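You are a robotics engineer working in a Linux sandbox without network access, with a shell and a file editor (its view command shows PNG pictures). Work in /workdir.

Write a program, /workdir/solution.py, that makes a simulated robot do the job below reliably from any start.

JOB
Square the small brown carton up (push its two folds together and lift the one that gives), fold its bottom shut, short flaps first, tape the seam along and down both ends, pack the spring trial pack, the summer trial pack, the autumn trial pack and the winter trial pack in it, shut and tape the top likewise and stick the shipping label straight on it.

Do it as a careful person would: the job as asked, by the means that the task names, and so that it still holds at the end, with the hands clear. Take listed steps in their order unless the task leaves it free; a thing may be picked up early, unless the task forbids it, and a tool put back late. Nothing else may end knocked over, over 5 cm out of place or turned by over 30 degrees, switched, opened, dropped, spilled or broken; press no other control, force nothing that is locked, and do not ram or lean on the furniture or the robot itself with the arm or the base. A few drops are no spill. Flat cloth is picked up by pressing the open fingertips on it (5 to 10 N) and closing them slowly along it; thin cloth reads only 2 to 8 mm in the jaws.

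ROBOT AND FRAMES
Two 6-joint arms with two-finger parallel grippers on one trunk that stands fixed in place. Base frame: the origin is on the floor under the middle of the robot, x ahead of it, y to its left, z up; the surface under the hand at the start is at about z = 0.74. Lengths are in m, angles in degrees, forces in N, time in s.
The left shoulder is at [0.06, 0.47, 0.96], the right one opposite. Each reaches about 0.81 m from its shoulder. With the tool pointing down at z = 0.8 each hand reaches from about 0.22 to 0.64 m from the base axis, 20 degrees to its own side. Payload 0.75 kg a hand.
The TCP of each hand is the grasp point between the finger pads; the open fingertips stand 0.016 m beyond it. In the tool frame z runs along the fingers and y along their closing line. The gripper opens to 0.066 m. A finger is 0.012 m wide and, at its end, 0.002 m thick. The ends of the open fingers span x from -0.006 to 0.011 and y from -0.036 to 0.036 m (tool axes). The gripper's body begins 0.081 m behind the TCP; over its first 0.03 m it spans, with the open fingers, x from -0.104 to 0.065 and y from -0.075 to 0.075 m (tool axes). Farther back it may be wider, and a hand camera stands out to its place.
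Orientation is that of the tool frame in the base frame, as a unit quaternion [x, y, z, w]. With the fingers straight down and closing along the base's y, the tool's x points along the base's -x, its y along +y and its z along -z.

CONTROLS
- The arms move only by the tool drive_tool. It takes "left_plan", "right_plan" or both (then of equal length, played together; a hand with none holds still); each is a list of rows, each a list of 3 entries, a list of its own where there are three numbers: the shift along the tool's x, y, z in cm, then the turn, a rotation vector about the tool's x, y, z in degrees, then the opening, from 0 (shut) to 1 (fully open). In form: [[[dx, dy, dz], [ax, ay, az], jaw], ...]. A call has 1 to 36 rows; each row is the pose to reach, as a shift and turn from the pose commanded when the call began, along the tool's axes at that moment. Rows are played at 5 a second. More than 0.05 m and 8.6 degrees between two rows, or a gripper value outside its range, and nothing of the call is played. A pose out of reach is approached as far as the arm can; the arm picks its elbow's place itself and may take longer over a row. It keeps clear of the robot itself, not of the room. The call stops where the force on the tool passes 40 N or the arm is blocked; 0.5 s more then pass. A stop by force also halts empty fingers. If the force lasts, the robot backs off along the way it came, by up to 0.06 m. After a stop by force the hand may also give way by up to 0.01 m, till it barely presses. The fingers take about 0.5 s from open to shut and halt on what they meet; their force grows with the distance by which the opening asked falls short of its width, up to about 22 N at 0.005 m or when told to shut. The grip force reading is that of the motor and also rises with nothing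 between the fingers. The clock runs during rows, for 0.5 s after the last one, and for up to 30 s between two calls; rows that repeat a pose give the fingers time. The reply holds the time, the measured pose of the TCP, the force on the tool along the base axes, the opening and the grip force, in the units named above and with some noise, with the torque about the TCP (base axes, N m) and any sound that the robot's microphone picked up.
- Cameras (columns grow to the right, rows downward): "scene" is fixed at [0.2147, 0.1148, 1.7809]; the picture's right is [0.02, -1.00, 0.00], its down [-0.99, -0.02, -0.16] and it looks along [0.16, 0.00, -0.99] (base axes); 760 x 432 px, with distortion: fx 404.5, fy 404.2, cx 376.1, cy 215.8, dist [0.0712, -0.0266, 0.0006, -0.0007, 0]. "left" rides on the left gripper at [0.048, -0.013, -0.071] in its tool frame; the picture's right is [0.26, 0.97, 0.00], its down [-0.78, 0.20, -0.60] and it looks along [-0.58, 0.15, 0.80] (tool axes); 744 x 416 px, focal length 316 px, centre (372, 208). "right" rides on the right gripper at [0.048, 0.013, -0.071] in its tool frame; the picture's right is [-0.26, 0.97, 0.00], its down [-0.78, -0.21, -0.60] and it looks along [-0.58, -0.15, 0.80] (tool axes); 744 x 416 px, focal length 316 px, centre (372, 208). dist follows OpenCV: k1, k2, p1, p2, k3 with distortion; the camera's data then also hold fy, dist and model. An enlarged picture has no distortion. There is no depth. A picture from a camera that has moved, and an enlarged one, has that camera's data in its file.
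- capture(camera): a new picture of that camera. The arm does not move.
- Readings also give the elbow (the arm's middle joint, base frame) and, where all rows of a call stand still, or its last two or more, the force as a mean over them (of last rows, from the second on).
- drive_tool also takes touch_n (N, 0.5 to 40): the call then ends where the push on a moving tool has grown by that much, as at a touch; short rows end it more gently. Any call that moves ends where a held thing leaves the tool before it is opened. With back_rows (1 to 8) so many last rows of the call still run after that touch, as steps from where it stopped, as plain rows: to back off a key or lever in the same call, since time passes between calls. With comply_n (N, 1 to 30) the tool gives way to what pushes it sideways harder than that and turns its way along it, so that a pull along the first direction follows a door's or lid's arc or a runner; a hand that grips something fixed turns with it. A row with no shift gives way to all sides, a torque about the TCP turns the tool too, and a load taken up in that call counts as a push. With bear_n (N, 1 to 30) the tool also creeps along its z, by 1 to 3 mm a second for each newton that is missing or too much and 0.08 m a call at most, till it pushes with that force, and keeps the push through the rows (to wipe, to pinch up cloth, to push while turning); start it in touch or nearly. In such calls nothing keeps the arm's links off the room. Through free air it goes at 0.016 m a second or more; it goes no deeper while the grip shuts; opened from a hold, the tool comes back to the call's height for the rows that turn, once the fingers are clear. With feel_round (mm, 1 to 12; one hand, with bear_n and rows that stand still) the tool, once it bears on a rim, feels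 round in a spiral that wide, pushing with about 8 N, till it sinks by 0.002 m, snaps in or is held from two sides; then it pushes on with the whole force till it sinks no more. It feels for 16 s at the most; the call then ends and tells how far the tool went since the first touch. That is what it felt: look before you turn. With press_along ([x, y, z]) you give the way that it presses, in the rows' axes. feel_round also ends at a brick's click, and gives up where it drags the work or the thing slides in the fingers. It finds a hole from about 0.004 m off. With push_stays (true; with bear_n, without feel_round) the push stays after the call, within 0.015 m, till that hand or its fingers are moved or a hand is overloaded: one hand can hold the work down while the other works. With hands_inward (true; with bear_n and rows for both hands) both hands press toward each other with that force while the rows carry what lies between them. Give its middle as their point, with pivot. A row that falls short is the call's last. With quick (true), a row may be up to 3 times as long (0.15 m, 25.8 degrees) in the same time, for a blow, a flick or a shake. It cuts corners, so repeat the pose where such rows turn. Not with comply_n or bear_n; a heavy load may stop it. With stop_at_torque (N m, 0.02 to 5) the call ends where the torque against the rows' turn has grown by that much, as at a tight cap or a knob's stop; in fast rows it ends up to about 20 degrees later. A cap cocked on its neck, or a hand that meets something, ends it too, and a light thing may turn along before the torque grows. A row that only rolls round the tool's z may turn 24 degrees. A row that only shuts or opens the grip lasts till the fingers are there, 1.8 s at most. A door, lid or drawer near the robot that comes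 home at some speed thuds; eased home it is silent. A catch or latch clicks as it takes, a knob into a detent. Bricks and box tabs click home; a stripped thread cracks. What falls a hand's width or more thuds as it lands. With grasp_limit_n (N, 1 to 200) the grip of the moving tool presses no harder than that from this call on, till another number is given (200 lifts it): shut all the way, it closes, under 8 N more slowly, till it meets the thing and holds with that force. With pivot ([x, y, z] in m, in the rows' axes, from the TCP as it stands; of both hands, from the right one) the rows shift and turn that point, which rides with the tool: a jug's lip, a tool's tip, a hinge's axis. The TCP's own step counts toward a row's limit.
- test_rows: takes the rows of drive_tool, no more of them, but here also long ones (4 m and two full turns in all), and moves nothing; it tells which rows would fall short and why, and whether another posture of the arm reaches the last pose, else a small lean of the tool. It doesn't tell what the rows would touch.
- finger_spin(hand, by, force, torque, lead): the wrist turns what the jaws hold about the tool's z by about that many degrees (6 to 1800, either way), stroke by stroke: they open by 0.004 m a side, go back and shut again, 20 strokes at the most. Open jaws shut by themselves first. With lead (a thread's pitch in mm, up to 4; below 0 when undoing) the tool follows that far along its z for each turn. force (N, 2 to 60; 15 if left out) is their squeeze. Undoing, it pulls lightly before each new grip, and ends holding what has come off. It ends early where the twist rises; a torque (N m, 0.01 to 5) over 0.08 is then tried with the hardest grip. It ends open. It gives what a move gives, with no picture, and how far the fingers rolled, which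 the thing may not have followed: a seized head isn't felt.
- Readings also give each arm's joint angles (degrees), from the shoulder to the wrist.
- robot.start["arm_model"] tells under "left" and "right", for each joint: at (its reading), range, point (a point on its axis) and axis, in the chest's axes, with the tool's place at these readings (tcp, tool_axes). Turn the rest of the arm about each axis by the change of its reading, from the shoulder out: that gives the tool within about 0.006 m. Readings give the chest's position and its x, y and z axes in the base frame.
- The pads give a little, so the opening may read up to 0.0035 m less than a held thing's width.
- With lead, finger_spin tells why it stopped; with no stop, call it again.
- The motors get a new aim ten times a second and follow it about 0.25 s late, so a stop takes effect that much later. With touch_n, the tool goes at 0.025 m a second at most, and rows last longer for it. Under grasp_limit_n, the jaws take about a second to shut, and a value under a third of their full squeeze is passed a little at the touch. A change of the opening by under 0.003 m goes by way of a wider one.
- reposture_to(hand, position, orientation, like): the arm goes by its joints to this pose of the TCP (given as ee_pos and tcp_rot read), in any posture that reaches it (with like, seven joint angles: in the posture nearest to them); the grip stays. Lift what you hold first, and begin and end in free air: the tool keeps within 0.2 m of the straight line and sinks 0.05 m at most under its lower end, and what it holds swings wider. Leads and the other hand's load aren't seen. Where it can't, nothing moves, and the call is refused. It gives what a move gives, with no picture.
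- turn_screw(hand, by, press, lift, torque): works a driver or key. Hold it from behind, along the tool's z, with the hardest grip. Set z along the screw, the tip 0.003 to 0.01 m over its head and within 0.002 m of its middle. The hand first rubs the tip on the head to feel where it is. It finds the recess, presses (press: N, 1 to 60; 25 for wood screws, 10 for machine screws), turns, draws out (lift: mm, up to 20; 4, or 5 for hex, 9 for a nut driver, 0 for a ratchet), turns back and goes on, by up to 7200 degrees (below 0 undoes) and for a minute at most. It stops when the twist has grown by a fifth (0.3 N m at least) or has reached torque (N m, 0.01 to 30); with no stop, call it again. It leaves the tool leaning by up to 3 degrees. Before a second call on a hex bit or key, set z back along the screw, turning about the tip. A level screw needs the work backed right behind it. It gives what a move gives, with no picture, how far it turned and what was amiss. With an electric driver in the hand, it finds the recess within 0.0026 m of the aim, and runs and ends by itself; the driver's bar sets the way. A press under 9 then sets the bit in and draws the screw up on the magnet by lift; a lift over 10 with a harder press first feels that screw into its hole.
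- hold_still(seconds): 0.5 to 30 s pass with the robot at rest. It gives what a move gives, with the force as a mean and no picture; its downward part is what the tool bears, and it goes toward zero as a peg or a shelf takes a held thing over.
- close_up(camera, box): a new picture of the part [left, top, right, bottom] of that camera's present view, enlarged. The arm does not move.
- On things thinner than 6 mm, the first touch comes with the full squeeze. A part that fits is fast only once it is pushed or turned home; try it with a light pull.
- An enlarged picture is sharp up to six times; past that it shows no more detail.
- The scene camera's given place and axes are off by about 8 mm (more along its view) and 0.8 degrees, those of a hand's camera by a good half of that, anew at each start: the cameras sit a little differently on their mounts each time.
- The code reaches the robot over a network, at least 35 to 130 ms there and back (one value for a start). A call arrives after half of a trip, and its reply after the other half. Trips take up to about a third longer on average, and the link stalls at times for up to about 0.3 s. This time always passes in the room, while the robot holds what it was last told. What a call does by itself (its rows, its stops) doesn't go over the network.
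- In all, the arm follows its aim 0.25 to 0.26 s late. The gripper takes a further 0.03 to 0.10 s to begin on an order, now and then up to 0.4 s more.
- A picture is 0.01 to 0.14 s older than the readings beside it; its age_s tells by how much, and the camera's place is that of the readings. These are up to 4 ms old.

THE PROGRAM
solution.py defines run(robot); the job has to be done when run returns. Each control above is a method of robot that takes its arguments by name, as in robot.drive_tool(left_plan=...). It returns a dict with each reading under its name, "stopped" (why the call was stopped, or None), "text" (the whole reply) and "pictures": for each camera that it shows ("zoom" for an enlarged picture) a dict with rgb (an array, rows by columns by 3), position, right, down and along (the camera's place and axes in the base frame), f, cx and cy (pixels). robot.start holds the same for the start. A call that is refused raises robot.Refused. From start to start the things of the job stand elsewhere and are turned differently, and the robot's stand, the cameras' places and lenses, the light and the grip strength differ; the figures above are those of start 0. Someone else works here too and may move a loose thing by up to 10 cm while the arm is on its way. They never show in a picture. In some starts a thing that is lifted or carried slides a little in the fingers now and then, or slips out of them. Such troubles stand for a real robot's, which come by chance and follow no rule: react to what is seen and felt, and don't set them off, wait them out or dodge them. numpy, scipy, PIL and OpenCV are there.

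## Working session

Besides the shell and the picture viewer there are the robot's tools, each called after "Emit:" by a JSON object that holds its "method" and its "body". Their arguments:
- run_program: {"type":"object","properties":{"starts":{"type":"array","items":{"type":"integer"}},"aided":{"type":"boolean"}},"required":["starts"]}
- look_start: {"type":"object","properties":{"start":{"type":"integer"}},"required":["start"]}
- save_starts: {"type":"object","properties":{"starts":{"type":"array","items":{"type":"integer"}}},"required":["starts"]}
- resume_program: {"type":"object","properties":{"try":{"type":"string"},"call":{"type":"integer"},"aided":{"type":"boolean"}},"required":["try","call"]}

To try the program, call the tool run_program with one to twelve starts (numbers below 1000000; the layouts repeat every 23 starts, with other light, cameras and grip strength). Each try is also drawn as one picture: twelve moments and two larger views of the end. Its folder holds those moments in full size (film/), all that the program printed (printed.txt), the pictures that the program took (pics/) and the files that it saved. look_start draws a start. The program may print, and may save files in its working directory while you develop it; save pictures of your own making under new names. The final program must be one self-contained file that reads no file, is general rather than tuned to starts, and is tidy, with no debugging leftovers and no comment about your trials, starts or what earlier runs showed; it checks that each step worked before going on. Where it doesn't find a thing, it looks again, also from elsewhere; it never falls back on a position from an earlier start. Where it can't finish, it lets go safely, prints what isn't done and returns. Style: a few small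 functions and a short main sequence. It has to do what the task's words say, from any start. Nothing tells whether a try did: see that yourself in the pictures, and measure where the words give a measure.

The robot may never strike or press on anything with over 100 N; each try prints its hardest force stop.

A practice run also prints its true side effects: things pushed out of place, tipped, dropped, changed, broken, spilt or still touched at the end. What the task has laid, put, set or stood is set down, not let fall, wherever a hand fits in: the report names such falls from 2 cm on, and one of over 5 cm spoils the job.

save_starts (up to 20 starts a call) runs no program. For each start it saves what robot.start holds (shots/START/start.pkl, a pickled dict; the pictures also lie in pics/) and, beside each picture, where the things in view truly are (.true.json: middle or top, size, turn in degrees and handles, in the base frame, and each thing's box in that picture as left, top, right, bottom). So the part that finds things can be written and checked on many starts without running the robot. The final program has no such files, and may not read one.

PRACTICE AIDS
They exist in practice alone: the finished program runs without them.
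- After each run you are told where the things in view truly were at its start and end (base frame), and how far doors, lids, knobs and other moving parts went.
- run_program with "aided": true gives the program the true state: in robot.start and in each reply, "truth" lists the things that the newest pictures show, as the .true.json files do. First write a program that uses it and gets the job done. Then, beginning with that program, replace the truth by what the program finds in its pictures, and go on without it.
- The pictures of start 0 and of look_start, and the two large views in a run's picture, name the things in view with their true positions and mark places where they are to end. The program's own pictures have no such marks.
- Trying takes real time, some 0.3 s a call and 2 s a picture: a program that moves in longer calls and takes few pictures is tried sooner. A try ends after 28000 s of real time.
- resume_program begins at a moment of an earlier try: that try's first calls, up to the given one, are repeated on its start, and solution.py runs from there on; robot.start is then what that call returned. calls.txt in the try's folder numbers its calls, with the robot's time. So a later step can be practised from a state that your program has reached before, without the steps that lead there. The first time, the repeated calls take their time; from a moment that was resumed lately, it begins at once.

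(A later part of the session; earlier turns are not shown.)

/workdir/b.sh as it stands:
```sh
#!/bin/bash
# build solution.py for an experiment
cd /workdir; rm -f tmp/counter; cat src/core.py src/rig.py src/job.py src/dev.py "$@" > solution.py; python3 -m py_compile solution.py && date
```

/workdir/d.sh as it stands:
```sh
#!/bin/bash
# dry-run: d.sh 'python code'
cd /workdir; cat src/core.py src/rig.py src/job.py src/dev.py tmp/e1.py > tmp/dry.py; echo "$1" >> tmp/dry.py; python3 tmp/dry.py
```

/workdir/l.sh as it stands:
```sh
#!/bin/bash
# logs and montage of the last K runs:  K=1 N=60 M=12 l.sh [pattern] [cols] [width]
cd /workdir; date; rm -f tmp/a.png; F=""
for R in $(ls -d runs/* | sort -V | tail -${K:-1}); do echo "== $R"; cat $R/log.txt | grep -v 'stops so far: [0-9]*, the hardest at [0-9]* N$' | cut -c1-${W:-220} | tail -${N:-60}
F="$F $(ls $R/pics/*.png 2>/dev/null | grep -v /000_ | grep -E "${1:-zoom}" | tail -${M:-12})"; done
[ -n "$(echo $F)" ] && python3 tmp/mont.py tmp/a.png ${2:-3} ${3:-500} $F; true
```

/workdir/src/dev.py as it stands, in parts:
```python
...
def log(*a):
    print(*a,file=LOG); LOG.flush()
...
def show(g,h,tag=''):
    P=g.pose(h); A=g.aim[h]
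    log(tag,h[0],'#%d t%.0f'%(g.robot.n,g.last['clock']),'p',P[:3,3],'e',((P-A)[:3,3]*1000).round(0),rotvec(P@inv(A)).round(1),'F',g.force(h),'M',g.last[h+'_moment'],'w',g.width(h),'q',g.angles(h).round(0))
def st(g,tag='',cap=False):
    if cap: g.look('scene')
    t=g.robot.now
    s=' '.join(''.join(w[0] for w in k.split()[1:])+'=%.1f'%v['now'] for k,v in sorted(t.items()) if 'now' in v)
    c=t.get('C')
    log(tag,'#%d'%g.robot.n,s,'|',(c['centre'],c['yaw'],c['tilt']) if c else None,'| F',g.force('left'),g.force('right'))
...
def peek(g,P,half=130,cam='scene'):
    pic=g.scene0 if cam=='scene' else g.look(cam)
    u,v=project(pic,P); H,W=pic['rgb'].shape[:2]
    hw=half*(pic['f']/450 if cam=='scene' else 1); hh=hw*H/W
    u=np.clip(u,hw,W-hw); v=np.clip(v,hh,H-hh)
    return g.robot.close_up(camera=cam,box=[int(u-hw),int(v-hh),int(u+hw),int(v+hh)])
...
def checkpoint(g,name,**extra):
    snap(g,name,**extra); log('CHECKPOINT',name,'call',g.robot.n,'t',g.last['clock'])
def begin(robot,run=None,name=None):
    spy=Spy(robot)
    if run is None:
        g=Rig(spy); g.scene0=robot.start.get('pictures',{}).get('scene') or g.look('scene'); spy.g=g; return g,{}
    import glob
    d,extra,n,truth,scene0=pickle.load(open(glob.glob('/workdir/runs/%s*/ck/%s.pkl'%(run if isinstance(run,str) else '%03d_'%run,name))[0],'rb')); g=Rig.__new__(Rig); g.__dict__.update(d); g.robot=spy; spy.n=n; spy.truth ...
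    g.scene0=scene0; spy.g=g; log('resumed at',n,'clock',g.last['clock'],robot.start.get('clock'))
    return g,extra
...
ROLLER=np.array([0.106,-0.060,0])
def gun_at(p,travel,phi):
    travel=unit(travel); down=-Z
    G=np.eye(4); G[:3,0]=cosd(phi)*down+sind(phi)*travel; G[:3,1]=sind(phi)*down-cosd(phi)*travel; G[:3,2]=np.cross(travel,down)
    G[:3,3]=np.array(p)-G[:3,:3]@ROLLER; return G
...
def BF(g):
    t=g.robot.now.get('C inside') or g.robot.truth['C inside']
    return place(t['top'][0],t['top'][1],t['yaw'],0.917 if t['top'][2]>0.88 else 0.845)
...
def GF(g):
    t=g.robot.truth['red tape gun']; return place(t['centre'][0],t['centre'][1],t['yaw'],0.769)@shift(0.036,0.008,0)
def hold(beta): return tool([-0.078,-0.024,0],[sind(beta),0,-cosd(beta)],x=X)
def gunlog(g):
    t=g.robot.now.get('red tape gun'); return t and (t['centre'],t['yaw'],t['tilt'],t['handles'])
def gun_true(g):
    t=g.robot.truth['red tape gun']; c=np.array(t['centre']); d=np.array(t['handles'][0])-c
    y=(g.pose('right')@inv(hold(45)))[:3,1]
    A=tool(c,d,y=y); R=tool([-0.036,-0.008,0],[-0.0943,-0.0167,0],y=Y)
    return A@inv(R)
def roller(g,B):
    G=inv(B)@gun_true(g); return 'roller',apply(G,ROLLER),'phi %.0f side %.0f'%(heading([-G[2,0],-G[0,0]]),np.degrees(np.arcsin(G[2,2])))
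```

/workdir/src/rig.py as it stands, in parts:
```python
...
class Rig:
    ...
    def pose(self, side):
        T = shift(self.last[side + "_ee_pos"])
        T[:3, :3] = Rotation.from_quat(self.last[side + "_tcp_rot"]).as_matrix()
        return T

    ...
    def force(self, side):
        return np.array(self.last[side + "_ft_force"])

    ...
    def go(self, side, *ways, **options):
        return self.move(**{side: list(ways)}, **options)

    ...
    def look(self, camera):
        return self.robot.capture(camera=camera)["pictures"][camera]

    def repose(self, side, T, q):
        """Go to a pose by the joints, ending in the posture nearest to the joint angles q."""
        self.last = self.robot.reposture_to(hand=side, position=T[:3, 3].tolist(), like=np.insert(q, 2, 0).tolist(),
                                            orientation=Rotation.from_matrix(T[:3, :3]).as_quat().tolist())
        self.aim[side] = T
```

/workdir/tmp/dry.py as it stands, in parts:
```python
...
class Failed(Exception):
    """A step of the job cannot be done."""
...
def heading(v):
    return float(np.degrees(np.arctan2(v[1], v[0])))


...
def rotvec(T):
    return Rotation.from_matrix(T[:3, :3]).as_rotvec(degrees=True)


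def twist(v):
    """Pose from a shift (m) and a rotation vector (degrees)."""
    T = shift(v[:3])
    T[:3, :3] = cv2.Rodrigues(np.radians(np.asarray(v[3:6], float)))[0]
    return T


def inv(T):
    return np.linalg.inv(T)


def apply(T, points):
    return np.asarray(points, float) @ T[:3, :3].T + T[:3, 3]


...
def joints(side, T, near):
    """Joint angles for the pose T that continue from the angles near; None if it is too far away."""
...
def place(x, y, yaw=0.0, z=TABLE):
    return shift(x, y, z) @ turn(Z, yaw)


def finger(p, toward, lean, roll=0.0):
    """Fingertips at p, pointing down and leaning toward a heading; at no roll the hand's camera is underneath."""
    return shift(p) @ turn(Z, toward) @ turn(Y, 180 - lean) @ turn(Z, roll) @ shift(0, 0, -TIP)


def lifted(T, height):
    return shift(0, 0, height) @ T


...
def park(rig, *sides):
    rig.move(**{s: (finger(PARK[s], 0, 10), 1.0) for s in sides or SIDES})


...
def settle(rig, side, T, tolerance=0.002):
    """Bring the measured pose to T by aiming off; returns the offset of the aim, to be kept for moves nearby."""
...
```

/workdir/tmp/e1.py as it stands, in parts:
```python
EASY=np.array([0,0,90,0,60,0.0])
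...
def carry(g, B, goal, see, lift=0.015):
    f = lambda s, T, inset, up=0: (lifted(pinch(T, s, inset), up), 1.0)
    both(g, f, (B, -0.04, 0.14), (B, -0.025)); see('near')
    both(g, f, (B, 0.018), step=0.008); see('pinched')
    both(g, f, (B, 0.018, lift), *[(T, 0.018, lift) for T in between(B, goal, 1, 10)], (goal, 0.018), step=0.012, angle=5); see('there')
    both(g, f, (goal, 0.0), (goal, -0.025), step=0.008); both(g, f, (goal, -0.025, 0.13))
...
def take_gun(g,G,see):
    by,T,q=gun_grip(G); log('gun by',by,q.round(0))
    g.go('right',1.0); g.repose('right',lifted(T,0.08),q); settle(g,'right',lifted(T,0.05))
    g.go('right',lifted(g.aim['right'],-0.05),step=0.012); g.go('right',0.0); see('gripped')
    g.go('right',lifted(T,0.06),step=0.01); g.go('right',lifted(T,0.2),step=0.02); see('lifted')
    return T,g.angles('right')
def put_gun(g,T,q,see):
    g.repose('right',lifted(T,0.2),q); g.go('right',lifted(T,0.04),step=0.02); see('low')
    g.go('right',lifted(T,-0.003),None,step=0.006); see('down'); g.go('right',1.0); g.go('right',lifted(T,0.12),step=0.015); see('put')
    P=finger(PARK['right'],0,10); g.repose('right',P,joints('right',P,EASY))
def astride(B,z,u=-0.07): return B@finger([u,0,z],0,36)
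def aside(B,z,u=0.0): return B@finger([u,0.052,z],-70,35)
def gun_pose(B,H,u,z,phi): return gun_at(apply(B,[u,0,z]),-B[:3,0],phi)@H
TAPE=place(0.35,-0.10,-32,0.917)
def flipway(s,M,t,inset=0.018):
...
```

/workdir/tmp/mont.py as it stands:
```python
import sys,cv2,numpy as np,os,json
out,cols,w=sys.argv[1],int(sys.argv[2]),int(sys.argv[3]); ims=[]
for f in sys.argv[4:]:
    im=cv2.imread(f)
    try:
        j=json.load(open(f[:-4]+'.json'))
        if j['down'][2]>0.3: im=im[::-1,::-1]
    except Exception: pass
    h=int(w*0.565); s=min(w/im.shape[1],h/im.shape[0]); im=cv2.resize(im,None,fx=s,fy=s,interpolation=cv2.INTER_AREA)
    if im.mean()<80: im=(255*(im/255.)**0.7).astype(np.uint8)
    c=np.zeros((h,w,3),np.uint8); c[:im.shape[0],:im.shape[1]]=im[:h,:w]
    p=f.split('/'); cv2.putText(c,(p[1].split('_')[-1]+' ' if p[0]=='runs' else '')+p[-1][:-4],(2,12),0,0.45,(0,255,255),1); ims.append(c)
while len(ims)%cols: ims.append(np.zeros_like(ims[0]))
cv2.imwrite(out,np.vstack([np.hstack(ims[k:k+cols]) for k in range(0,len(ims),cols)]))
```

View /workdir/tmp/a.png

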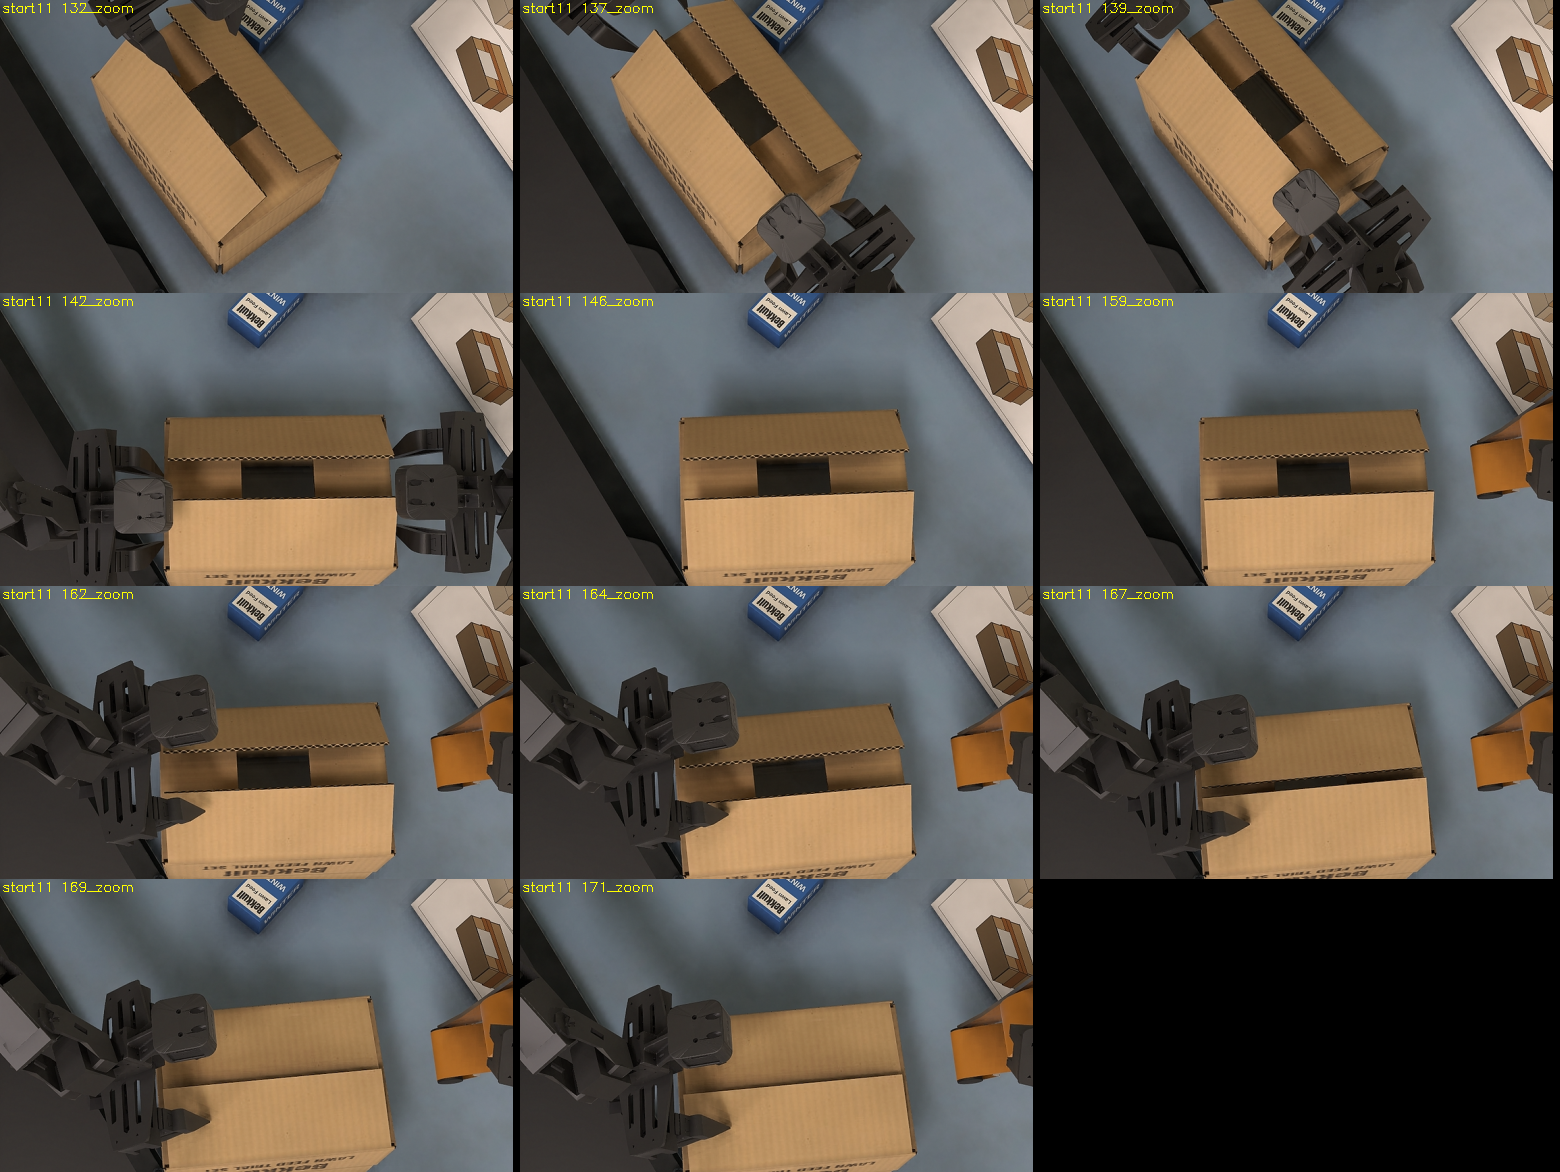

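```bash
cd /workdir; cat >> tmp/tape.py <<'E'
def bear(g,side,T,depth,jaw):
    """Press down at T, keeping the hand's place and attitude against its sag."""
    g.go(side,(lifted(T,-depth),jaw),step=0.006)
    for _ in range(2):
        now=g.pose(side); A=twist([0,0,0,*(0.8*rotvec(T@inv(now)))])@g.aim[side]
        A[:3,3]=g.aim[side][:3,3]+0.7*(T-now)[:3,3]*[1,1,0]; g.go(side,A)
class Gun:
    def __init__(s,g,B,H): s.g,s.B,s.H,s.off=g,B,H,np.zeros(3)
    def now(s): return apply(inv(s.B)@s.g.pose('right')@inv(s.H),ROLLER)
    def to(s,u,z,phi,press=(0,0),tries=2,step=0.006):
        free=np.array([press[0]==0,1,press[1]==0])
        for k in range(tries+1):
            s.g.go('right',gun_at(apply(s.B,s.off+[u+press[0],0,z+press[1]]),-s.B[:3,0],phi)@s.H,step=step,angle=5)
            e=([u,0,z]-s.now())*free
            if np.abs(e).max()<0.004 or k==tries: break
            s.off+=0.8*e
E
cat tmp/tape.py > tmp/e1.py; cat >> tmp/e1.py <<'E'
def run(robot):
    g,x=begin(robot,'040','pressed'); g.look('scene'); B=BF(g)
    def see(tag,pic=True):
        peek(g,[0.35,-0.11,0.9],120) if pic else g.look('scene')
        st(g,tag); log('    ',*roller(g,BF(g)),'read',gun.now(),'off',gun.off)
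    H=inv(gun_true(g))@g.pose('right'); gun=Gun(g,B,H)
    g.go('left',(astride(B,0.0),0.55),step=0.006); bear(g,'left',astride(B,0.003),0.022,0.55); see('pressed'); show(g,'left')
    gun.B=B=BF(g)
    gun.to(0.15,-0.055,0,step=0.02); see('beside',0)
    gun.to(0.125,-0.055,0,(-0.028,0),0); see('wall',0)
    gun.to(0.125,-0.008,0,(-0.028,0),1); see('up')
    gun.to(0.128,-0.004,0,tries=0); gun.to(0.125,0.025,0,tries=0); gun.to(0.108,0.022,0); see('over',0)
    gun.to(0.106,0.0135,0,(0,-0.02),0); see('top',0)
    gun.to(0.005,0.0135,0,(0,-0.02),1); see('half')
    checkpoint(g,'half',T=x['T'],q=x['q'],B=B,H=H,off=gun.off)
    g.go('left',astride(B,0.06),step=0.008); see('left off')
    g.go('left',(aside(B,0.05),0.0)); bear(g,'left',aside(B,0.003),0.02,0.0); see('aside')
    gun.to(-0.105,0.0135,-12,(0,-0.02),1); see('end')
    checkpoint(g,'end',T=x['T'],q=x['q'],B=B,H=H,off=gun.off)
    gun.to(-0.112,0.022,-20,tries=0); gun.to(-0.135,0.012,-55); see('corner')
    gun.to(-0.125,-0.008,-55,(0.025,0),1); see('far wall',0)
    gun.to(-0.125,-0.058,-55,(0.025,0),1); see('down')
    gun.to(-0.16,-0.055,-55,tries=0); gun.to(-0.2,0.06,-45,tries=0,step=0.015); see('away')
    checkpoint(g,'away',T=x['T'],q=x['q'],B=B,H=H,off=gun.off)
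    g.go('left',lifted(g.aim['left'],0.1),step=0.01); park(g,'left'); gun.to(-0.1,0.1,-20,tries=0,step=0.02); gun.to(0.2,0.1,0,tries=0,step=0.03); see('taped')
    put_gun(g,x['T'],x['q'],lambda t:(g.look('scene'),log(t,gunlog(g)),show(g,'right')))
    see('done'); checkpoint(g,'done')
E
./b.sh tmp/e1.py
```

```text
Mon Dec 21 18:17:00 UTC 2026
```

Emit:
{"method": "resume_program", "body": {"try": "040_start11", "call": 137, "aided": true}}

```text
start 11: the program ran to its end; ended at 325 s after 64 calls; force stops 4, the hardest at 49 N; side effects: none; picture: runs/041_start11/film.png
truly, at the start (base frame, m): small brown carton middle [0.387, -0.12, 0.742], turned -88.0 degrees; spring trial pack middle [0.31, 0.357, 0.76], turned -109.0 degrees; small brown carton inside top [0.343, -0.122, 0.818], turned -88.0 degrees; summer trial pack middle [0.29, 0.193, 0.76], turned 73.0 degrees; autumn trial pack middle [0.442, 0.344, 0.76], turned 149.0 degrees; winter trial pack middle [0.438, 0.142, 0.76], turned 128.0 degrees; shipping label middle [0.575, 0.172, 0.815], turned -97.0 degrees; small brown carton left wall middle [0.386, -0.085, 0.748], turned to 2.0 degrees (shut 90.0, open 0.0); small brown carton left bottom flap middle [0.301, -0.088, 0.748], turned to 0.0 degrees (shut 90.0, open 0.0); small brown carton front bottom flap middle [0.298, -0.123, 0.742], turned to 0.0 degrees (shut 90.0, open 0.0); small brown carton left top flap middle [0.471, -0.083, 0.748], turned to 0.0 degrees (shut 90.0, open 0.0); small brown carton front top flap middle [0.476, -0.118, 0.742], turned to 0.0 degrees (shut 90.0, open 0.0); small brown carton back wall middle [0.392, -0.27, 0.751], turned to 178.0 degrees (shut 90.0, open 0.0); small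 brown carton back bottom flap middle [0.303, -0.273, 0.751], turned to 0.0 degrees (shut 90.0, open 0.0); small brown carton back top flap middle [0.48, -0.267, 0.751], turned to 0.0 degrees (shut 90.0, open 0.0); label feeder middle [0.601, 0.168, 0.777], turned -97.0 degrees
truly, at the end (base frame, m): small brown carton middle [0.364, -0.39, 0.866], turned -78.0 degrees; spring trial pack middle [0.31, 0.357, 0.76], turned -109.0 degrees; small brown carton inside top [0.439, -0.374, 0.911], turned -78.0 degrees; summer trial pack middle [0.571, 0.409, 0.76], turned 91.0 degrees; autumn trial pack middle [0.442, 0.344, 0.76], turned 149.0 degrees; winter trial pack middle [0.495, 0.117, 0.76], turned 107.0 degrees; shipping label middle [0.575, 0.172, 0.815], turned -97.0 degrees; small brown carton front bottom flap middle [0.4, -0.383, 0.928], turned to 73.6 degrees (shut 90.0, open 0.0); red tape gun middle [0.439, -0.324, 0.966], turned 56.0 degrees; small brown carton left bottom flap middle [0.423, -0.306, 0.914], turned to 89.3 degrees (shut 90.0, open 0.0); small brown carton right bottom flap middle [0.457, -0.449, 0.914], turned to 89.3 degrees (shut 90.0, open 0.0); small brown carton back bottom flap middle [0.48, -0.372, 0.927], turned to 75.3 degrees (shut 90.0, open 0.0); small brown carton left wall middle [0.417, -0.268, 0.866], turned to 87.4 degrees (shut 90.0, open 0.0); small brown carton right wall middle [0.463, -0.487, 0.866], turned to 87.4 degrees (shut 90.0, open 0.0); small brown carton front top flap middle [0.363, -0.39, 0.778], turned to -1.4 degrees (shut 90.0, open 0.0); small brown carton back wall middle [0.516, -0.365, 0.866], turned to 92.6 degrees (shut 90.0, open 0.0)
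truly, parts that move: small brown carton left wall turns from 90 (shut) to 0 (open) degrees: 2 at the start, 2 to 92.5 on the way, 87.4 at the end; small brown carton left bottom flap turns from 90 (shut) to 0 (open) degrees: 0 at the start, 0 to 90 on the way, 89.3 at the end; small brown carton front bottom flap turns from 90 (shut) to 0 (open) degrees: 0 at the start, 0 to 90.3 on the way, 73.6 at the end; small brown carton left top flap turns from 90 (shut) to 0 (open) degrees: 0 at the start, 0 to 0 on the way, 0 at the end; small brown carton front top flap turns from 90 (shut) to 0 (open) degrees: 0 at the start, -14.4 to 14.7 on the way, -1.4 at the end; small brown carton back wall turns from 90 (shut) to 0 (open) degrees: 178 at the start, 87.6 to 178 on the way, 92.6 at the end; small brown carton back bottom flap turns from 90 (shut) to 0 (open) degrees: 0 at the start, 0 to 90.3 on the way, 75.3 at the end; small brown carton back top flap turns from 90 (shut) to 0 (open) degrees: 0 at the start, 0 to 0.7 on the way, 0.7 at the end
```

```bash
cd /workdir; N=80 W=170 M=12 ./l.sh zoom 3 520
```

```text
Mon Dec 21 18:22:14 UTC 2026
== runs/041_start11
resumed at 137 clock 225.3 224.9
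pressed #143 bbf=90.3 bw=91.5 fbf=88.0 ftf=9.7 lbf=90.0 lw=88.5 rbf=90.0 rw=88.5 | ([0.291, -0.195, 0.869], -28.0, 90) | F [ 3.8  3.4 16.5] [-1.9 -0.2 -5.1]
     roller [0.1752 0.0234 0.0152] phi 1 side -2 read [0.1684 0.0137 0.0157] off [0. 0. 0.]
 l #143 t230 p [ 0.2721 -0.0831  0.9382] e [28. -1. 27.] [-2.5 -4.5 -0. ] F [ 3.8  3.4 16.5] M [0.09, -0.24, -0.2] w 0.0354 q [ 78.  35.  69. -34.  56.  66.]
beside #146 bbf=90.3 bw=91.5 fbf=87.9 ftf=9.7 lbf=90.0 lw=88.5 rbf=90.0 rw=88.5 | ([0.29, -0.195, 0.869], -28.0, 90) | F [ 3.5  2.9 15.7] [-2.2 -0.6 -5.5]
     roller [ 0.1497  0.0004 -0.056 ] phi 1 side 1 read [ 0.1478 -0.0012 -0.056 ] off [0.003  0.0078 0.0182]
wall #148 bbf=90.3 bw=91.5 fbf=87.9 ftf=10.2 lbf=90.0 lw=88.5 rbf=90.0 rw=88.5 | ([0.289, -0.196, 0.869], -28.0, 90) | F [ 3.3  3.  18.5] [ 8.5 -0.7 -2.9]
     roller [ 0.1284 -0.005  -0.0586] phi -3 side 2 read [ 0.1193 -0.0054 -0.0572] off [0.003  0.0078 0.0182]
up #151 bbf=90.3 bw=91.5 fbf=87.8 lbf=90.0 lw=88.5 rbf=90.0 rtf=-0.0 rw=88.5 | ([0.287, -0.197, 0.87], -28.0, 89) | F [ 1.9  3.5 18.1] [ 2.  -2.6 -6.5]
     roller [ 0.1275  0.0012 -0.0048] phi -4 side 2 read [ 0.113   0.0003 -0.003 ] off [0.003  0.0124 0.0245]
over #156 bbf=90.3 bw=91.4 fbf=87.7 lbf=90.0 lw=88.6 rbf=90.0 rtf=-0.0 rw=88.6 | ([0.287, -0.197, 0.87], -28.0, 89) | F [ 2.9  1.8 16.9] [ 6.   2.9 -1.6]
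     roller [0.1169 0.004  0.0216] phi 1 side 2 read [0.107  0.0018 0.0235] off [0.0022 0.0071 0.0222]
top #158 bbf=90.3 bw=91.4 fbf=87.7 lbf=90.0 lw=88.6 rbf=90.0 rtf=-0.0 rw=88.6 | ([0.287, -0.197, 0.87], -28.0, 89) | F [ 3.   3.1 17.3] [ 7.6  0.5 -0.9]
     roller [ 0.1288 -0.0026 -0.0053] phi -2 side 3 read [ 0.1184 -0.0039 -0.0036] off [0.0022 0.0071 0.0222]
  #159 drive_tool:  | heard: rip
half #161 bbf=90.3 bw=91.2 fbf=87.0 lbf=90.0 lw=88.8 rbf=90.0 rtf=-0.0 rw=88.8 | ([0.265, -0.204, 0.874], -30.0, 88) | F [-3.6  5.6 20.6] [18.8 -2.6  0.2]
     roller [0.1306 0.009  0.0092] phi -32 side 9 read [0.038  0.0027 0.0025] off [-0.0502  0.0158  0.0222]
CHECKPOINT half call 161 t 251.7
left off #163 bbf=66.9 bw=87.6 fbf=63.6 lbf=89.6 lw=92.5 rbf=89.7 rtf=-0.0 rw=92.4 | ([0.267, -0.2, 0.875], -28.0, 88) | F [-1.  -1.3 -2.5] [15.  -0.4  2.7]
     roller [0.1244 0.0078 0.0114] phi -31 side 7 read [0.0281 0.007  0.0065] off [-0.0502  0.0158  0.0222]
aside #168 bbf=90.1 bw=87.6 fbf=40.7 lbf=89.8 lw=92.4 rbf=89.8 rtf=-0.0 rw=92.4 | ([0.276, -0.179, 0.873], -17.0, 89) | F [ 2.3 -1.  15.4] [14.4 -1.4 -1.5]
     roller [ 0.1253 -0.0444  0.0106] phi -27 side 8 read [0.0287 0.0053 0.0077] off [-0.0502  0.0158  0.0222]
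  #169 drive_tool: stopped in row 4 (right hand): the arm was blocked; the commanded pose is now the measured | 
  #170 drive_tool: stopped in row 22 (right hand): the arm was blocked; the commanded pose is now the measure | 
end #171 bbf=57.5 bw=87.8 fbf=39.4 lbf=88.8 lw=92.2 rbf=88.4 rtf=-0.0 rw=92.2 | ([0.277, -0.185, 0.87], -21.0, 89) | F [ 0.   0.9 -0.3] [ 3.3 -2.8 -1.7]
     roller [ 0.1183 -0.0596  0.0157] phi -44 side 14 read [ 0.0433 -0.0145 -0.0031] off [-0.1753  0.0176  0.0222]
CHECKPOINT end call 171 t 268.3
  #172 drive_tool: stopped in row 20 (right hand): the arm was blocked; the commanded pose is now the measure | 
  LIMIT right -99.0 [-0.0577  0.092   1.0865] [119.  52.  22. -66. 105.  16.]
  #173 drive_tool: stopped in row 23 (right hand): the arm was blocked; the commanded pose is now the measure | 
  LIMIT right -99.0 [-0.1932  0.1811  1.1075] [117.  46.  26. -57.  99.  24.]
  #174 drive_tool: stopped in row 20 (right hand): the arm was blocked (hand on something outside); the comma | 
  LIMIT right -99.0 [-0.3318  0.2809  1.1329] [115.  44.  24. -53.  97.  26.]
  #175 drive_tool: stopped in row 8 (right hand): the force on the tool passed its limit at 40 N (the reading | 
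corner #176 bbf=50.0 bw=88.8 fbf=90.3 ftf=1.7 lbf=90.0 lw=91.2 rbf=90.0 rw=91.2 | ([0.269, -0.18, 0.868], -31.0, 90) | F [-1.1  2.   0.8] [ 0.1 -1.8  4.2]
     roller [ 0.1152 -0.0288  0.0175] phi -96 side 12 read [ 0.0746 -0.0228 -0.0095] off [-0.5059  0.0557  0.0686]
  LIMIT right -99.0 [-0.3009  0.2644  1.1129] [115.  44.  27. -53.  96.  27.]
  #177 drive_tool: stopped in row 8 (right hand): the force on the tool passed its limit at 42 N (the reading | right hand out of reach, approached as far as the arm can:
  LIMIT right -99.0 [-0.295   0.2756  1.1012] [119.  62.  24. -77. 105.   5.]
  #178 drive_tool:  | heard: snap
  #179 drive_tool:  | right hand out of reach, approached as far as the arm can: row 3 (row 3: the arm would meet the robot's body; short by 0.006 m and 0.0 degrees)
far wall #180 bbf=46.5 btf=0.7 bw=89.8 fbf=51.2 lbf=86.8 lw=90.2 rbf=87.2 rw=90.2 | ([0.271, -0.178, 0.866], -31.0, 90) | F [ 0.4  1.3 -0.1] [ 2.7 -5.1 -3.3]
     roller [-0.1207 -0.0114  0.0247] phi -83 side 7 read [-0.1618  0.0154  0.0111] off [-0.5059  0.0683  0.0569]
  LIMIT right -99.0 [-0.295   0.2756  1.0512] [119.  64.  21. -76. 105.   5.]
  #181 drive_tool:  | right hand out of reach, approached as far as the arm can: row 1 (row 1: the arm would meet the robot's body; short by 0.006 m and 0.0 degrees)
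  LIMIT right -99.0 [-0.3008  0.2647  0.996 ] [119.  64.  25. -75. 105.   9.]
  #182 drive_tool:  | right hand out of reach, approached as far as the arm can: row 1 (row 1: the arm would meet the robot's body; short by 0.006 m and 0.0 degrees)
down #183 bbf=46.5 btf=0.7 bw=89.8 fbf=51.0 lbf=86.8 lw=90.2 rbf=87.2 rw=90.2 | ([0.271, -0.178, 0.866], -31.0, 90) | F [-0.3  0.1  0.4] [ 1.9 -4.1 -2.5]
     roller [-0.1207 -0.0125  0.0246] phi -83 side 7 read [-0.162   0.0154  0.0108] off [-0.5059  0.056   0.0018]
  LIMIT right -99.0 [-0.3538  0.2929  0.999 ] [120.  64.  25. -75. 105.   8.]
  #184 drive_tool:  | right hand out of reach, approached as far as the arm can: row 1 (row 1: the arm would meet the robot's body; short by 0.006 m and 0.0 degrees)
  LIMIT right -99.0 [-0.3666  0.2997  1.1346] [119.  58.  32. -74. 104.  10.]
  #185 drive_tool:  | right hand out of reach, approached as far as the arm can: row 1 (row 1: the arm would meet the robot's body; short by 0.014 m and 1.0 degrees)
away #186 bbf=46.5 btf=0.7 bw=89.9 fbf=50.6 lbf=86.8 lw=90.1 rbf=87.1 rw=90.1 | ([0.271, -0.178, 0.866], -31.0, 90) | F [ 0.5  1.4 -0.2] [ 1.4 -4.3 -3.1]
     roller [-0.1207 -0.0125  0.0246] phi -83 side 7 read [-0.162   0.0154  0.0108] off [-0.5059  0.056   0.0018]
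CHECKPOINT away call 186 t 300.1
  LIMIT right -99.0 [-0.2114  0.2172  1.2044] [119.  56.  23. -69. 102.  10.]
  #189 drive_tool:  | right hand out of reach, approached as far as the arm can: row 1 (row 1: the arm would meet the robot's body; short by 0.019 m and 3.0 degrees)
taped #191 bbf=46.8 bw=89.9 fbf=50.6 lbf=86.8 lw=90.1 rbf=87.1 | ([0.271, -0.178, 0.866], -31.0, 90) | F [ 1.5 -0.7  1.4] [ 0.7 -6.3 -7.2]
     roller [-0.271   0.0165  0.0839] phi -3 side 3 read [-0.3053  0.0541  0.1008] off [-0.5059  0.056   0.0018]
  #193 drive_tool: stopped in row 6 (right hand): the force on the tool passed its limit at 49 N (the reading | 
low ([0.45, -0.485, 0.954], 18.0, 11, [[0.369, -0.531, 0.936]])
 r #194 t317 p [ 0.4    -0.5302  0.9325] e [18.  2.  0.] [ 0.1 -5.8  0.1] F [-2.8  1.5  6.1] M [-0.02, 0.04, -0.07] w 0.0218 q [-26. -12. 144.  74.  30.  76.]
  #195 drive_tool: stopped in row 9 (right hand): the force on the tool passed its limit at 42 N (the reading | 
down ([0.474, -0.486, 0.954], 17.0, 13, [[0.391, -0.529, 0.934]])
 r #196 t319 p [ 0.421  -0.5303  0.9277] e [39.  2.  0.] [  1.4 -11.8  -1.1] F [-2.2  0.8  5.9] M [0.06, 0.11, -0.02] w 0.0218 q [-26.  -7. 144.  96.  31.  55.]
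put ([0.485, -0.483, 0.953], 17.0, 14, [[0.403, -0.525, 0.931]])
 r #199 t322 p [ 0.4404 -0.5357  0.9223] e [58. -4. 33.] [  3.4 -16.1  -4.2] F [-8.   3.8 37.4] M [0.38, 1.24, -0.14] w 0.0655 q [-25.  -2. 144. 113.  33.  42.]
done #201 bbf=75.3 bw=92.6 fbf=73.6 ftf=-1.4 lbf=89.3 lw=87.4 rbf=89.3 rw=87.4 | ([0.364, -0.39, 0.866], -78.0, 90) | F [ 0.9 -1.2  0.4] [ 0.2 -0.1 -2.8]
     roller [-0.199   0.028   0.0546] phi 84 side -69 read [ 0.0017 -0.265  -0.0175] off [-0.5059  0.056   0.0018]
CHECKPOINT done call 201 t 324.7
```

View /workdir/tmp/a.png

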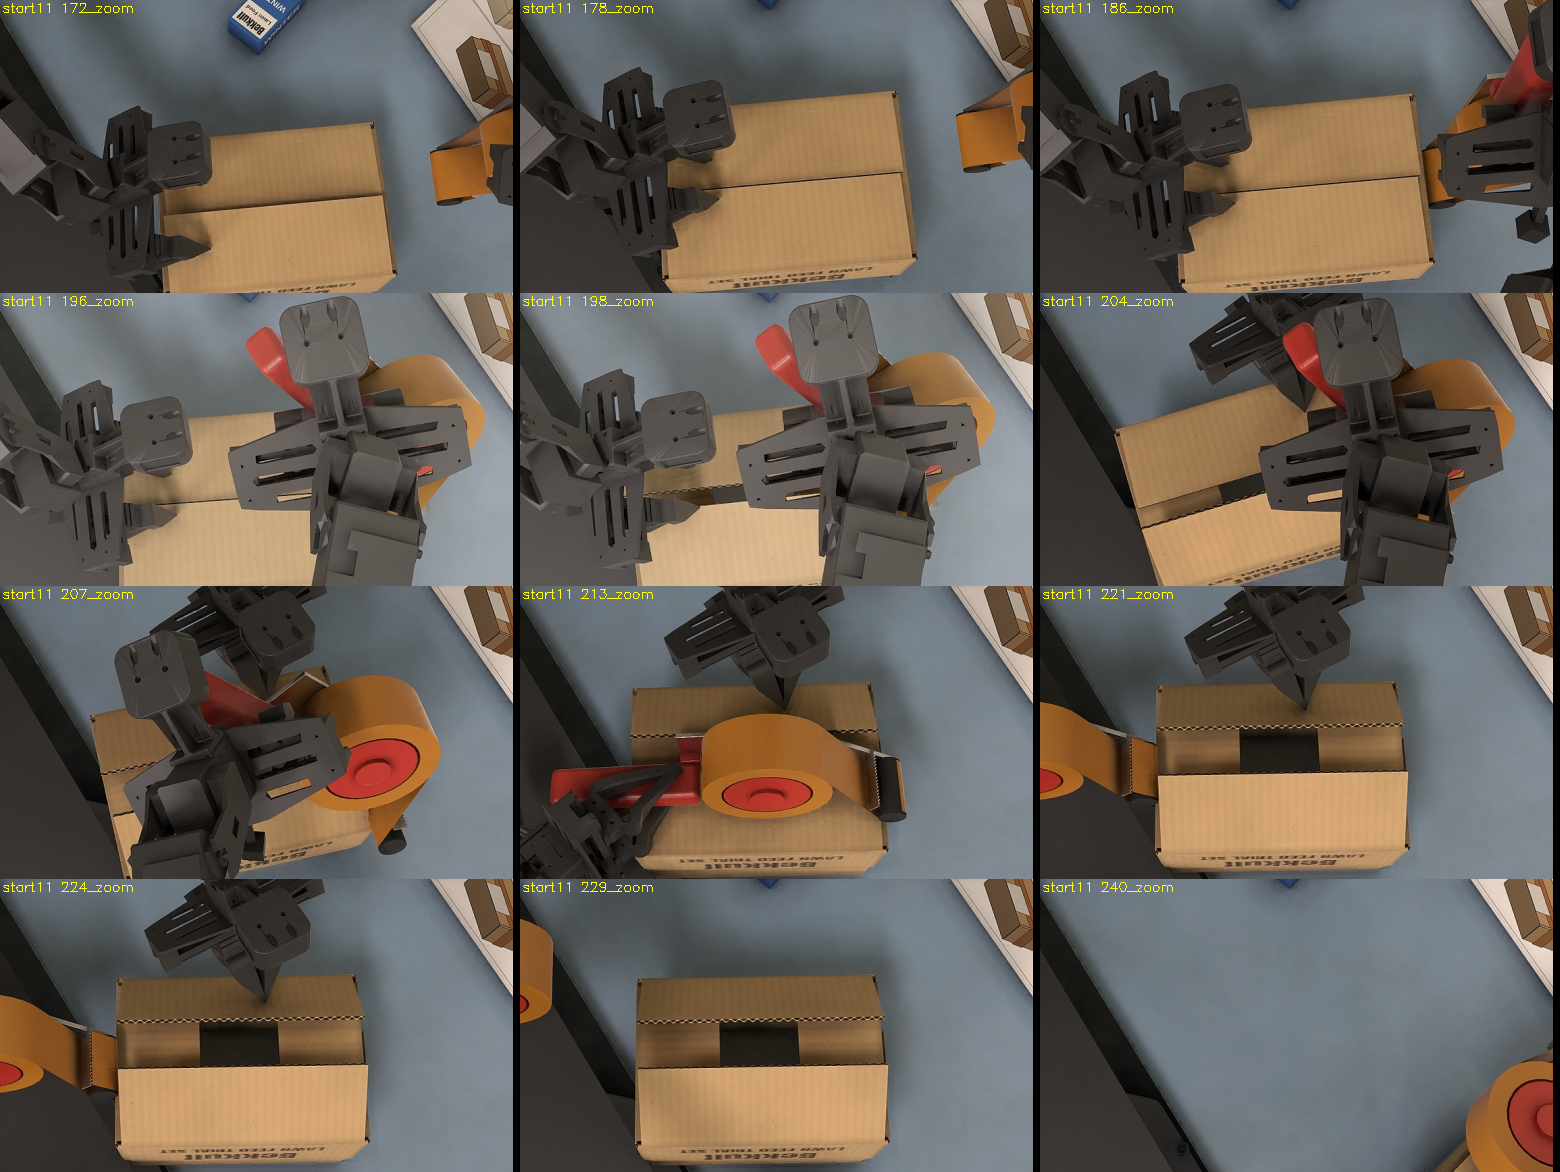

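```bash
cd /workdir; python3 - <<'E'
s=open('tmp/tape.py').read()
s=s[:s.index('def bear(')]
s=s.replace("TAPE=place(0.35,-0.10,-32,0.917)","TAPE=place(0.38,-0.11,-44,0.917)").replace("B@finger([u,0.052,z],-70,35)","B@finger([u,0.052,z],-65,50)").replace("def aside(B,z,u=0.0)","def aside(B,z,u=-0.03)").replace("0.018","0.013")
s+='''def bear(g,side,T,depth,jaw):
    """Press down at T, keeping the hand's attitude against its sag."""
    g.go(side,(lifted(T,-depth),jaw),step=0.006)
    A=twist([0,0,0,*(0.8*rotvec(T@inv(g.pose(side))))])@g.aim[side]; A[:3,3]=g.aim[side][:3,3]; g.go(side,A)
class Gun:
    def __init__(s,g,B,H): s.g,s.B,s.H,s.off=g,B,H,np.zeros(3)
    def now(s): return apply(inv(s.B)@s.g.pose('right')@inv(s.H),ROLLER)
    def to(s,u,z,phi,press=(0,0),tries=2,step=0.006):
        free=np.array([press[0]==0,1,press[1]==0])
        for k in range(tries+1):
            if not s.g.go('right',gun_at(apply(s.B,s.off+[u+press[0],0,z+press[1]]),-s.B[:3,0],phi)@s.H,step=step,angle=5): raise Failed('gun stopped')
            e=([u,0,z]-s.now())*free
            if np.abs(e).max()>0.035: raise Failed('gun caught')
            if np.abs(e).max()<0.004 or k==tries: break
            s.off=np.clip(s.off+0.8*e,-0.025,0.025)
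def lay(g,gun,see,**ck):
    B=gun.B
    gun.to(0.145,-0.058,20,step=0.02); see('beside',0)
    gun.to(0.125,-0.058,20,(-0.038,0),0); see('wall',0)
    gun.to(0.125,-0.012,20,(-0.038,0),1); see('up')
    for z in np.arange(-0.002,0.035,0.007):
        gun.to(0.125,z,20,(-0.038,0),0); see('climb',0)
        if gun.now()[0]<0.102: break
    gun.to(0.085,0.0135,10,(0,-0.022),0); see('top')
    gun.to(0.01,0.0135,-8,(0,-0.022),1); see('half')
    checkpoint(g,'half',gun=(gun.B,gun.H,gun.off),**ck)
    g.go('left',astride(B,0.05),step=0.008); see('left off',0)
    g.go('left',(aside(B,0.04),0.0)); settle(g,'left',aside(B,0.015)); A=g.aim['left']; g.go('left',lifted(A,-0.045),step=0.006); see('aside'); show(g,'left')
    gun.to(-0.105,0.0135,-15,(0,-0.022),1); see('end')
    checkpoint(g,'end',gun=(gun.B,gun.H,gun.off),**ck)
    gun.to(-0.108,0.022,-25,tries=0); gun.to(-0.14,0.012,-60); see('corner')
    gun.to(-0.135,-0.008,-60,tries=1)
    gun.to(-0.125,-0.008,-60,(0.035,0),0); see('far wall',0)
    gun.to(-0.125,-0.058,-60,(0.035,0),1); see('down')
    gun.to(-0.15,-0.055,-60,tries=0); gun.to(-0.16,0.07,-45,tries=0,step=0.015); see('away',0)
    g.go('left',lifted(g.aim['left'],0.1),step=0.01); park(g,'left'); gun.to(-0.1,0.1,-20,tries=0,step=0.02); gun.to(0.17,0.1,0,tries=0,step=0.03); see('taped')
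    checkpoint(g,'taped',gun=(gun.B,gun.H,gun.off),**ck)
'''
open('tmp/tape.py','w').write(s)
E
cat tmp/tape.py > tmp/e1.py; cat >> tmp/e1.py <<'E'
def run(robot):
    g,x=begin(robot,'033','both'); no=lambda *a:0
    g.go('left',lifted(g.aim['left'],0.12),step=0.01); park(g); g.look('scene')
    carry(g,BF(g),TAPE,no); park(g); st(g,'turned',True); checkpoint(g,'turned')
    B=BF(g); T,q=take_gun(g,GF(g),no)
    P=gun_pose(B,hold(45),0.16,0.04,10); g.repose('right',P,joints('right',P,EASY))
    g.go('left',(astride(B,0.12),0.9),astride(B,0.06)); settle(g,'left',astride(B,0.06)); g.look('left'); D=g.aim['left']@inv(astride(B,0.06))
    g.go('left',D@astride(B,0.02),(D@astride(B,0.005),0.5),step=0.006); bear(g,'left',astride(B,0.003),0.024,0.5); g.look('left'); g.look('scene'); show(g,'left')
    checkpoint(g,'pressed',T=T,q=q)
    gun=Gun(g,BF(g),inv(gun_true(g))@g.pose('right'))
    def see(tag,pic=True):
        peek(g,[0.37,-0.11,0.9],120) if pic else g.look('scene')
        t=g.robot.now; log(tag,g.robot.n,[t.get('C %s flap'%k,{}).get('now') for k in ('front bottom','back bottom','front top')],(inv(gun.B)@BF(g))[:2,3],heading(BF(g)[:3,0]).__round__(),*roller(g,BF(g)),'read',gun.now().round(3),'off',gun.off.round(3),g.force('right'),g.force('left')[2])
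    try: lay(g,gun,see,T=T,q=q)
    except Failed as e: log('FAILED',e); see('failed'); return
    put_gun(g,T,q,lambda t:(g.look('scene'),log(t,gunlog(g)),show(g,'right')))
    see('done'); checkpoint(g,'done')
E
./d.sh "
checkpoint=lambda *a,**k:0
g=dry(); B=TAPE; P=gun_pose(B,hold(45),0.16,0.04,10); g.repose('right',P,joints('right',P,EASY)); g.robot.n=0; g.go('left',astride(B,0)); show=lambda *a:0; lay(g,Gun(g,B,hold(45)),lambda *a:0)" | awk 'NR%2==1'; ./b.sh tmp/e1.py
```

```text
  repose right [ 12.  10.  74.  34.  63. -37.]
  dry t5  r m53 f3 e78 [  8.  17.  88.  49.  56. -52.]
  dry t10  r m60 f1 e91 [ 14.   9.  91.  45.  55. -42.]
  dry t13  r m62 f2 e90 [ 21.   3.  93.  33.  48. -35.]
  dry t20  l m42 f1 e76 [ 68.  26.  76. -19.  46.  34.]
  dry t23  l m29 f3 e63 [ 43.  41.  63.  52.  62. -86.]
  dry t26  l m26 f1 e64 [ 43.  44.  66.  55.  59. -92.]
  dry t33  r m60 f2 e79 [ 80.  10.  79. -45.  66.  34.]
  dry t40  r m29 f1 e54 [ 97.  41.  57. -69.  89.  31.]
  dry t44  r m33 f1 e72 [ 94.  37.  75. -71.  81.  42.]
  dry t49  r m25 f3 e41 [ 95.  35.  41. -59.  92.  20.]
  dry t56  l m37 f7 e64 [ 19. -27. 116.  -3.  82.  19.]
  dry t61  r m55 f6 e63 [ 17.   8.  63.  21.  68. -29.]
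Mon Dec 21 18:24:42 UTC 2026
```

Emit:
{"method": "resume_program", "body": {"try": "033_start11", "call": 100, "aided": true}}

```text
start 11: the program ran to its end; ended at 229 s after 32 calls; force stops 0; side effects: trial carton back bottom is still touched; trial carton front bottom is still touched; picture: runs/042_start11/film.png
truly, at the start (base frame, m): small brown carton middle [0.387, -0.12, 0.742], turned -88.0 degrees; spring trial pack middle [0.31, 0.357, 0.76], turned -109.0 degrees; small brown carton inside top [0.343, -0.122, 0.818], turned -88.0 degrees; summer trial pack middle [0.29, 0.193, 0.76], turned 73.0 degrees; autumn trial pack middle [0.442, 0.344, 0.76], turned 149.0 degrees; winter trial pack middle [0.438, 0.142, 0.76], turned 128.0 degrees; shipping label middle [0.575, 0.172, 0.815], turned -97.0 degrees; small brown carton left wall middle [0.386, -0.085, 0.748], turned to 2.0 degrees (shut 90.0, open 0.0); small brown carton left bottom flap middle [0.301, -0.088, 0.748], turned to 0.0 degrees (shut 90.0, open 0.0); small brown carton front bottom flap middle [0.298, -0.123, 0.742], turned to 0.0 degrees (shut 90.0, open 0.0); small brown carton left top flap middle [0.471, -0.083, 0.748], turned to 0.0 degrees (shut 90.0, open 0.0); small brown carton front top flap middle [0.476, -0.118, 0.742], turned to 0.0 degrees (shut 90.0, open 0.0); small brown carton back wall middle [0.392, -0.27, 0.751], turned to 178.0 degrees (shut 90.0, open 0.0); small brown carton back bottom flap middle [0.303, -0.273, 0.751], turned to 0.0 degrees (shut 90.0, open 0.0); small brown carton back top flap middle [0.48, -0.267, 0.751], turned to 0.0 degrees (shut 90.0, open 0.0); label feeder middle [0.601, 0.168, 0.777],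 turned -97.0 degrees
truly, at the end (base frame, m): small brown carton middle [0.316, -0.186, 0.866], turned -39.0 degrees; spring trial pack middle [0.31, 0.357, 0.76], turned -109.0 degrees; small brown carton inside top [0.364, -0.126, 0.911], turned -39.0 degrees; summer trial pack middle [0.571, 0.409, 0.76], turned 91.0 degrees; autumn trial pack middle [0.442, 0.344, 0.76], turned 149.0 degrees; winter trial pack middle [0.495, 0.117, 0.76], turned 107.0 degrees; shipping label middle [0.575, 0.172, 0.815], turned -97.0 degrees; small brown carton left bottom flap middle [0.308, -0.081, 0.913], turned to 90.0 degrees (shut 90.0, open 0.0); small brown carton left wall middle [0.279, -0.056, 0.866], turned to 89.0 degrees (shut 90.0, open 0.0); small brown carton back bottom flap middle [0.391, -0.098, 0.917], turned to 90.3 degrees (shut 90.0, open 0.0); small brown carton front bottom flap middle [0.34, -0.156, 0.918], turned to 88.2 degrees (shut 90.0, open 0.0); small brown carton back wall middle [0.415, -0.068, 0.866], turned to 91.0 degrees (shut 90.0, open 0.0); small brown carton right bottom flap middle [0.423, -0.173, 0.913], turned to 90.0 degrees (shut 90.0, open 0.0); small brown carton left top flap middle [0.279, -0.056, 0.781], turned to 0.3 degrees (shut 90.0, open 0.0); small brown carton front top flap middle [0.317, -0.184, 0.778], turned to 3.5 degrees (shut 90.0, open 0.0); small brown carton right wall middle [0.452, -0.198, 0.866], turned to 89.0 degrees (shut 90.0, open 0.0)
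truly, parts that move: small brown carton left wall turns from 90 (shut) to 0 (open) degrees: 2 at the start, 2 to 90.8 on the way, 89 at the end; small brown carton left bottom flap turns from 90 (shut) to 0 (open) degrees: 0 at the start, 0 to 90 on the way, 90 at the end; small brown carton front bottom flap turns from 90 (shut) to 0 (open) degrees: 0 at the start, 0 to 88.3 on the way, 88.2 at the end; small brown carton left top flap turns from 90 (shut) to 0 (open) degrees: 0 at the start, 0 to 0.3 on the way, 0.3 at the end; small brown carton front top flap turns from 90 (shut) to 0 (open) degrees: 0 at the start, 0 to 3.8 on the way, 3.5 at the end; small brown carton back wall turns from 90 (shut) to 0 (open) degrees: 178 at the start, 89.2 to 178 on the way, 91 at the end; small brown carton back bottom flap turns from 90 (shut) to 0 (open) degrees: 0 at the start, 0 to 90.3 on the way, 90.3 at the end; small brown carton back top flap turns from 90 (shut) to 0 (open) degrees: 0 at the start, -1.7 to 0.8 on the way, -1.5 at the end
```

```bash
cd /workdir; N=80 W=230 M=12 ./l.sh 'zoom|left' 3 520
```

```text
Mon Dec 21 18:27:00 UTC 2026
== runs/042_start11
resumed at 100 clock 170.8 171.0
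turned #110 bbf=49.1 fbf=49.1 ftf=0.8 lbf=86.9 lw=89.9 rbf=86.9 rtf=-0.0 rw=89.9 | ([0.321, -0.174, 0.866], -42.0, 90) | F [ 0.7 -0.2 -2.6] [3.1 0.5 1.3]
CHECKPOINT turned call 110 t 196.6
gun by 0 [-27.   2. 149.  97.  27.  47.]
  #119 reposture_to: stopped (right hand): the held thing left the tool; the commanded pose is now the measured | 
 l #130 t223 p [ 0.3162 -0.0739  0.936 ] e [  3. -10.  27.] [-2.8 -3.4 -1.9] F [-2.4  4.7 14.8] M [0.0, -0.19, -0.12] w 0.0332 q [ 70.  31.  77. -25.  41.  41.]
CHECKPOINT pressed call 130 t 223.3
  LIMIT right -18.9 [ 0.2569 -0.3693  0.848 ] [ 13.  73. 176. 151. 145.  86.]
  #131 drive_tool:  | right hand out of reach, approached as far as the arm can: row 21 (row 21: joint 6 at its end (1 is at the shoulder); short by 0.008 m and 5.0 degrees)
FAILED gun stopped
failed 132 [88.2, 90.3, 3.5] [-0.  0.] -39 roller [ 0.372  -0.1343 -0.1216] phi 142 side 70 read [ 0.194 -0.134 -0.139] off [0. 0. 0.] [ 0.1 -0.5 -1.1] 15.3
```

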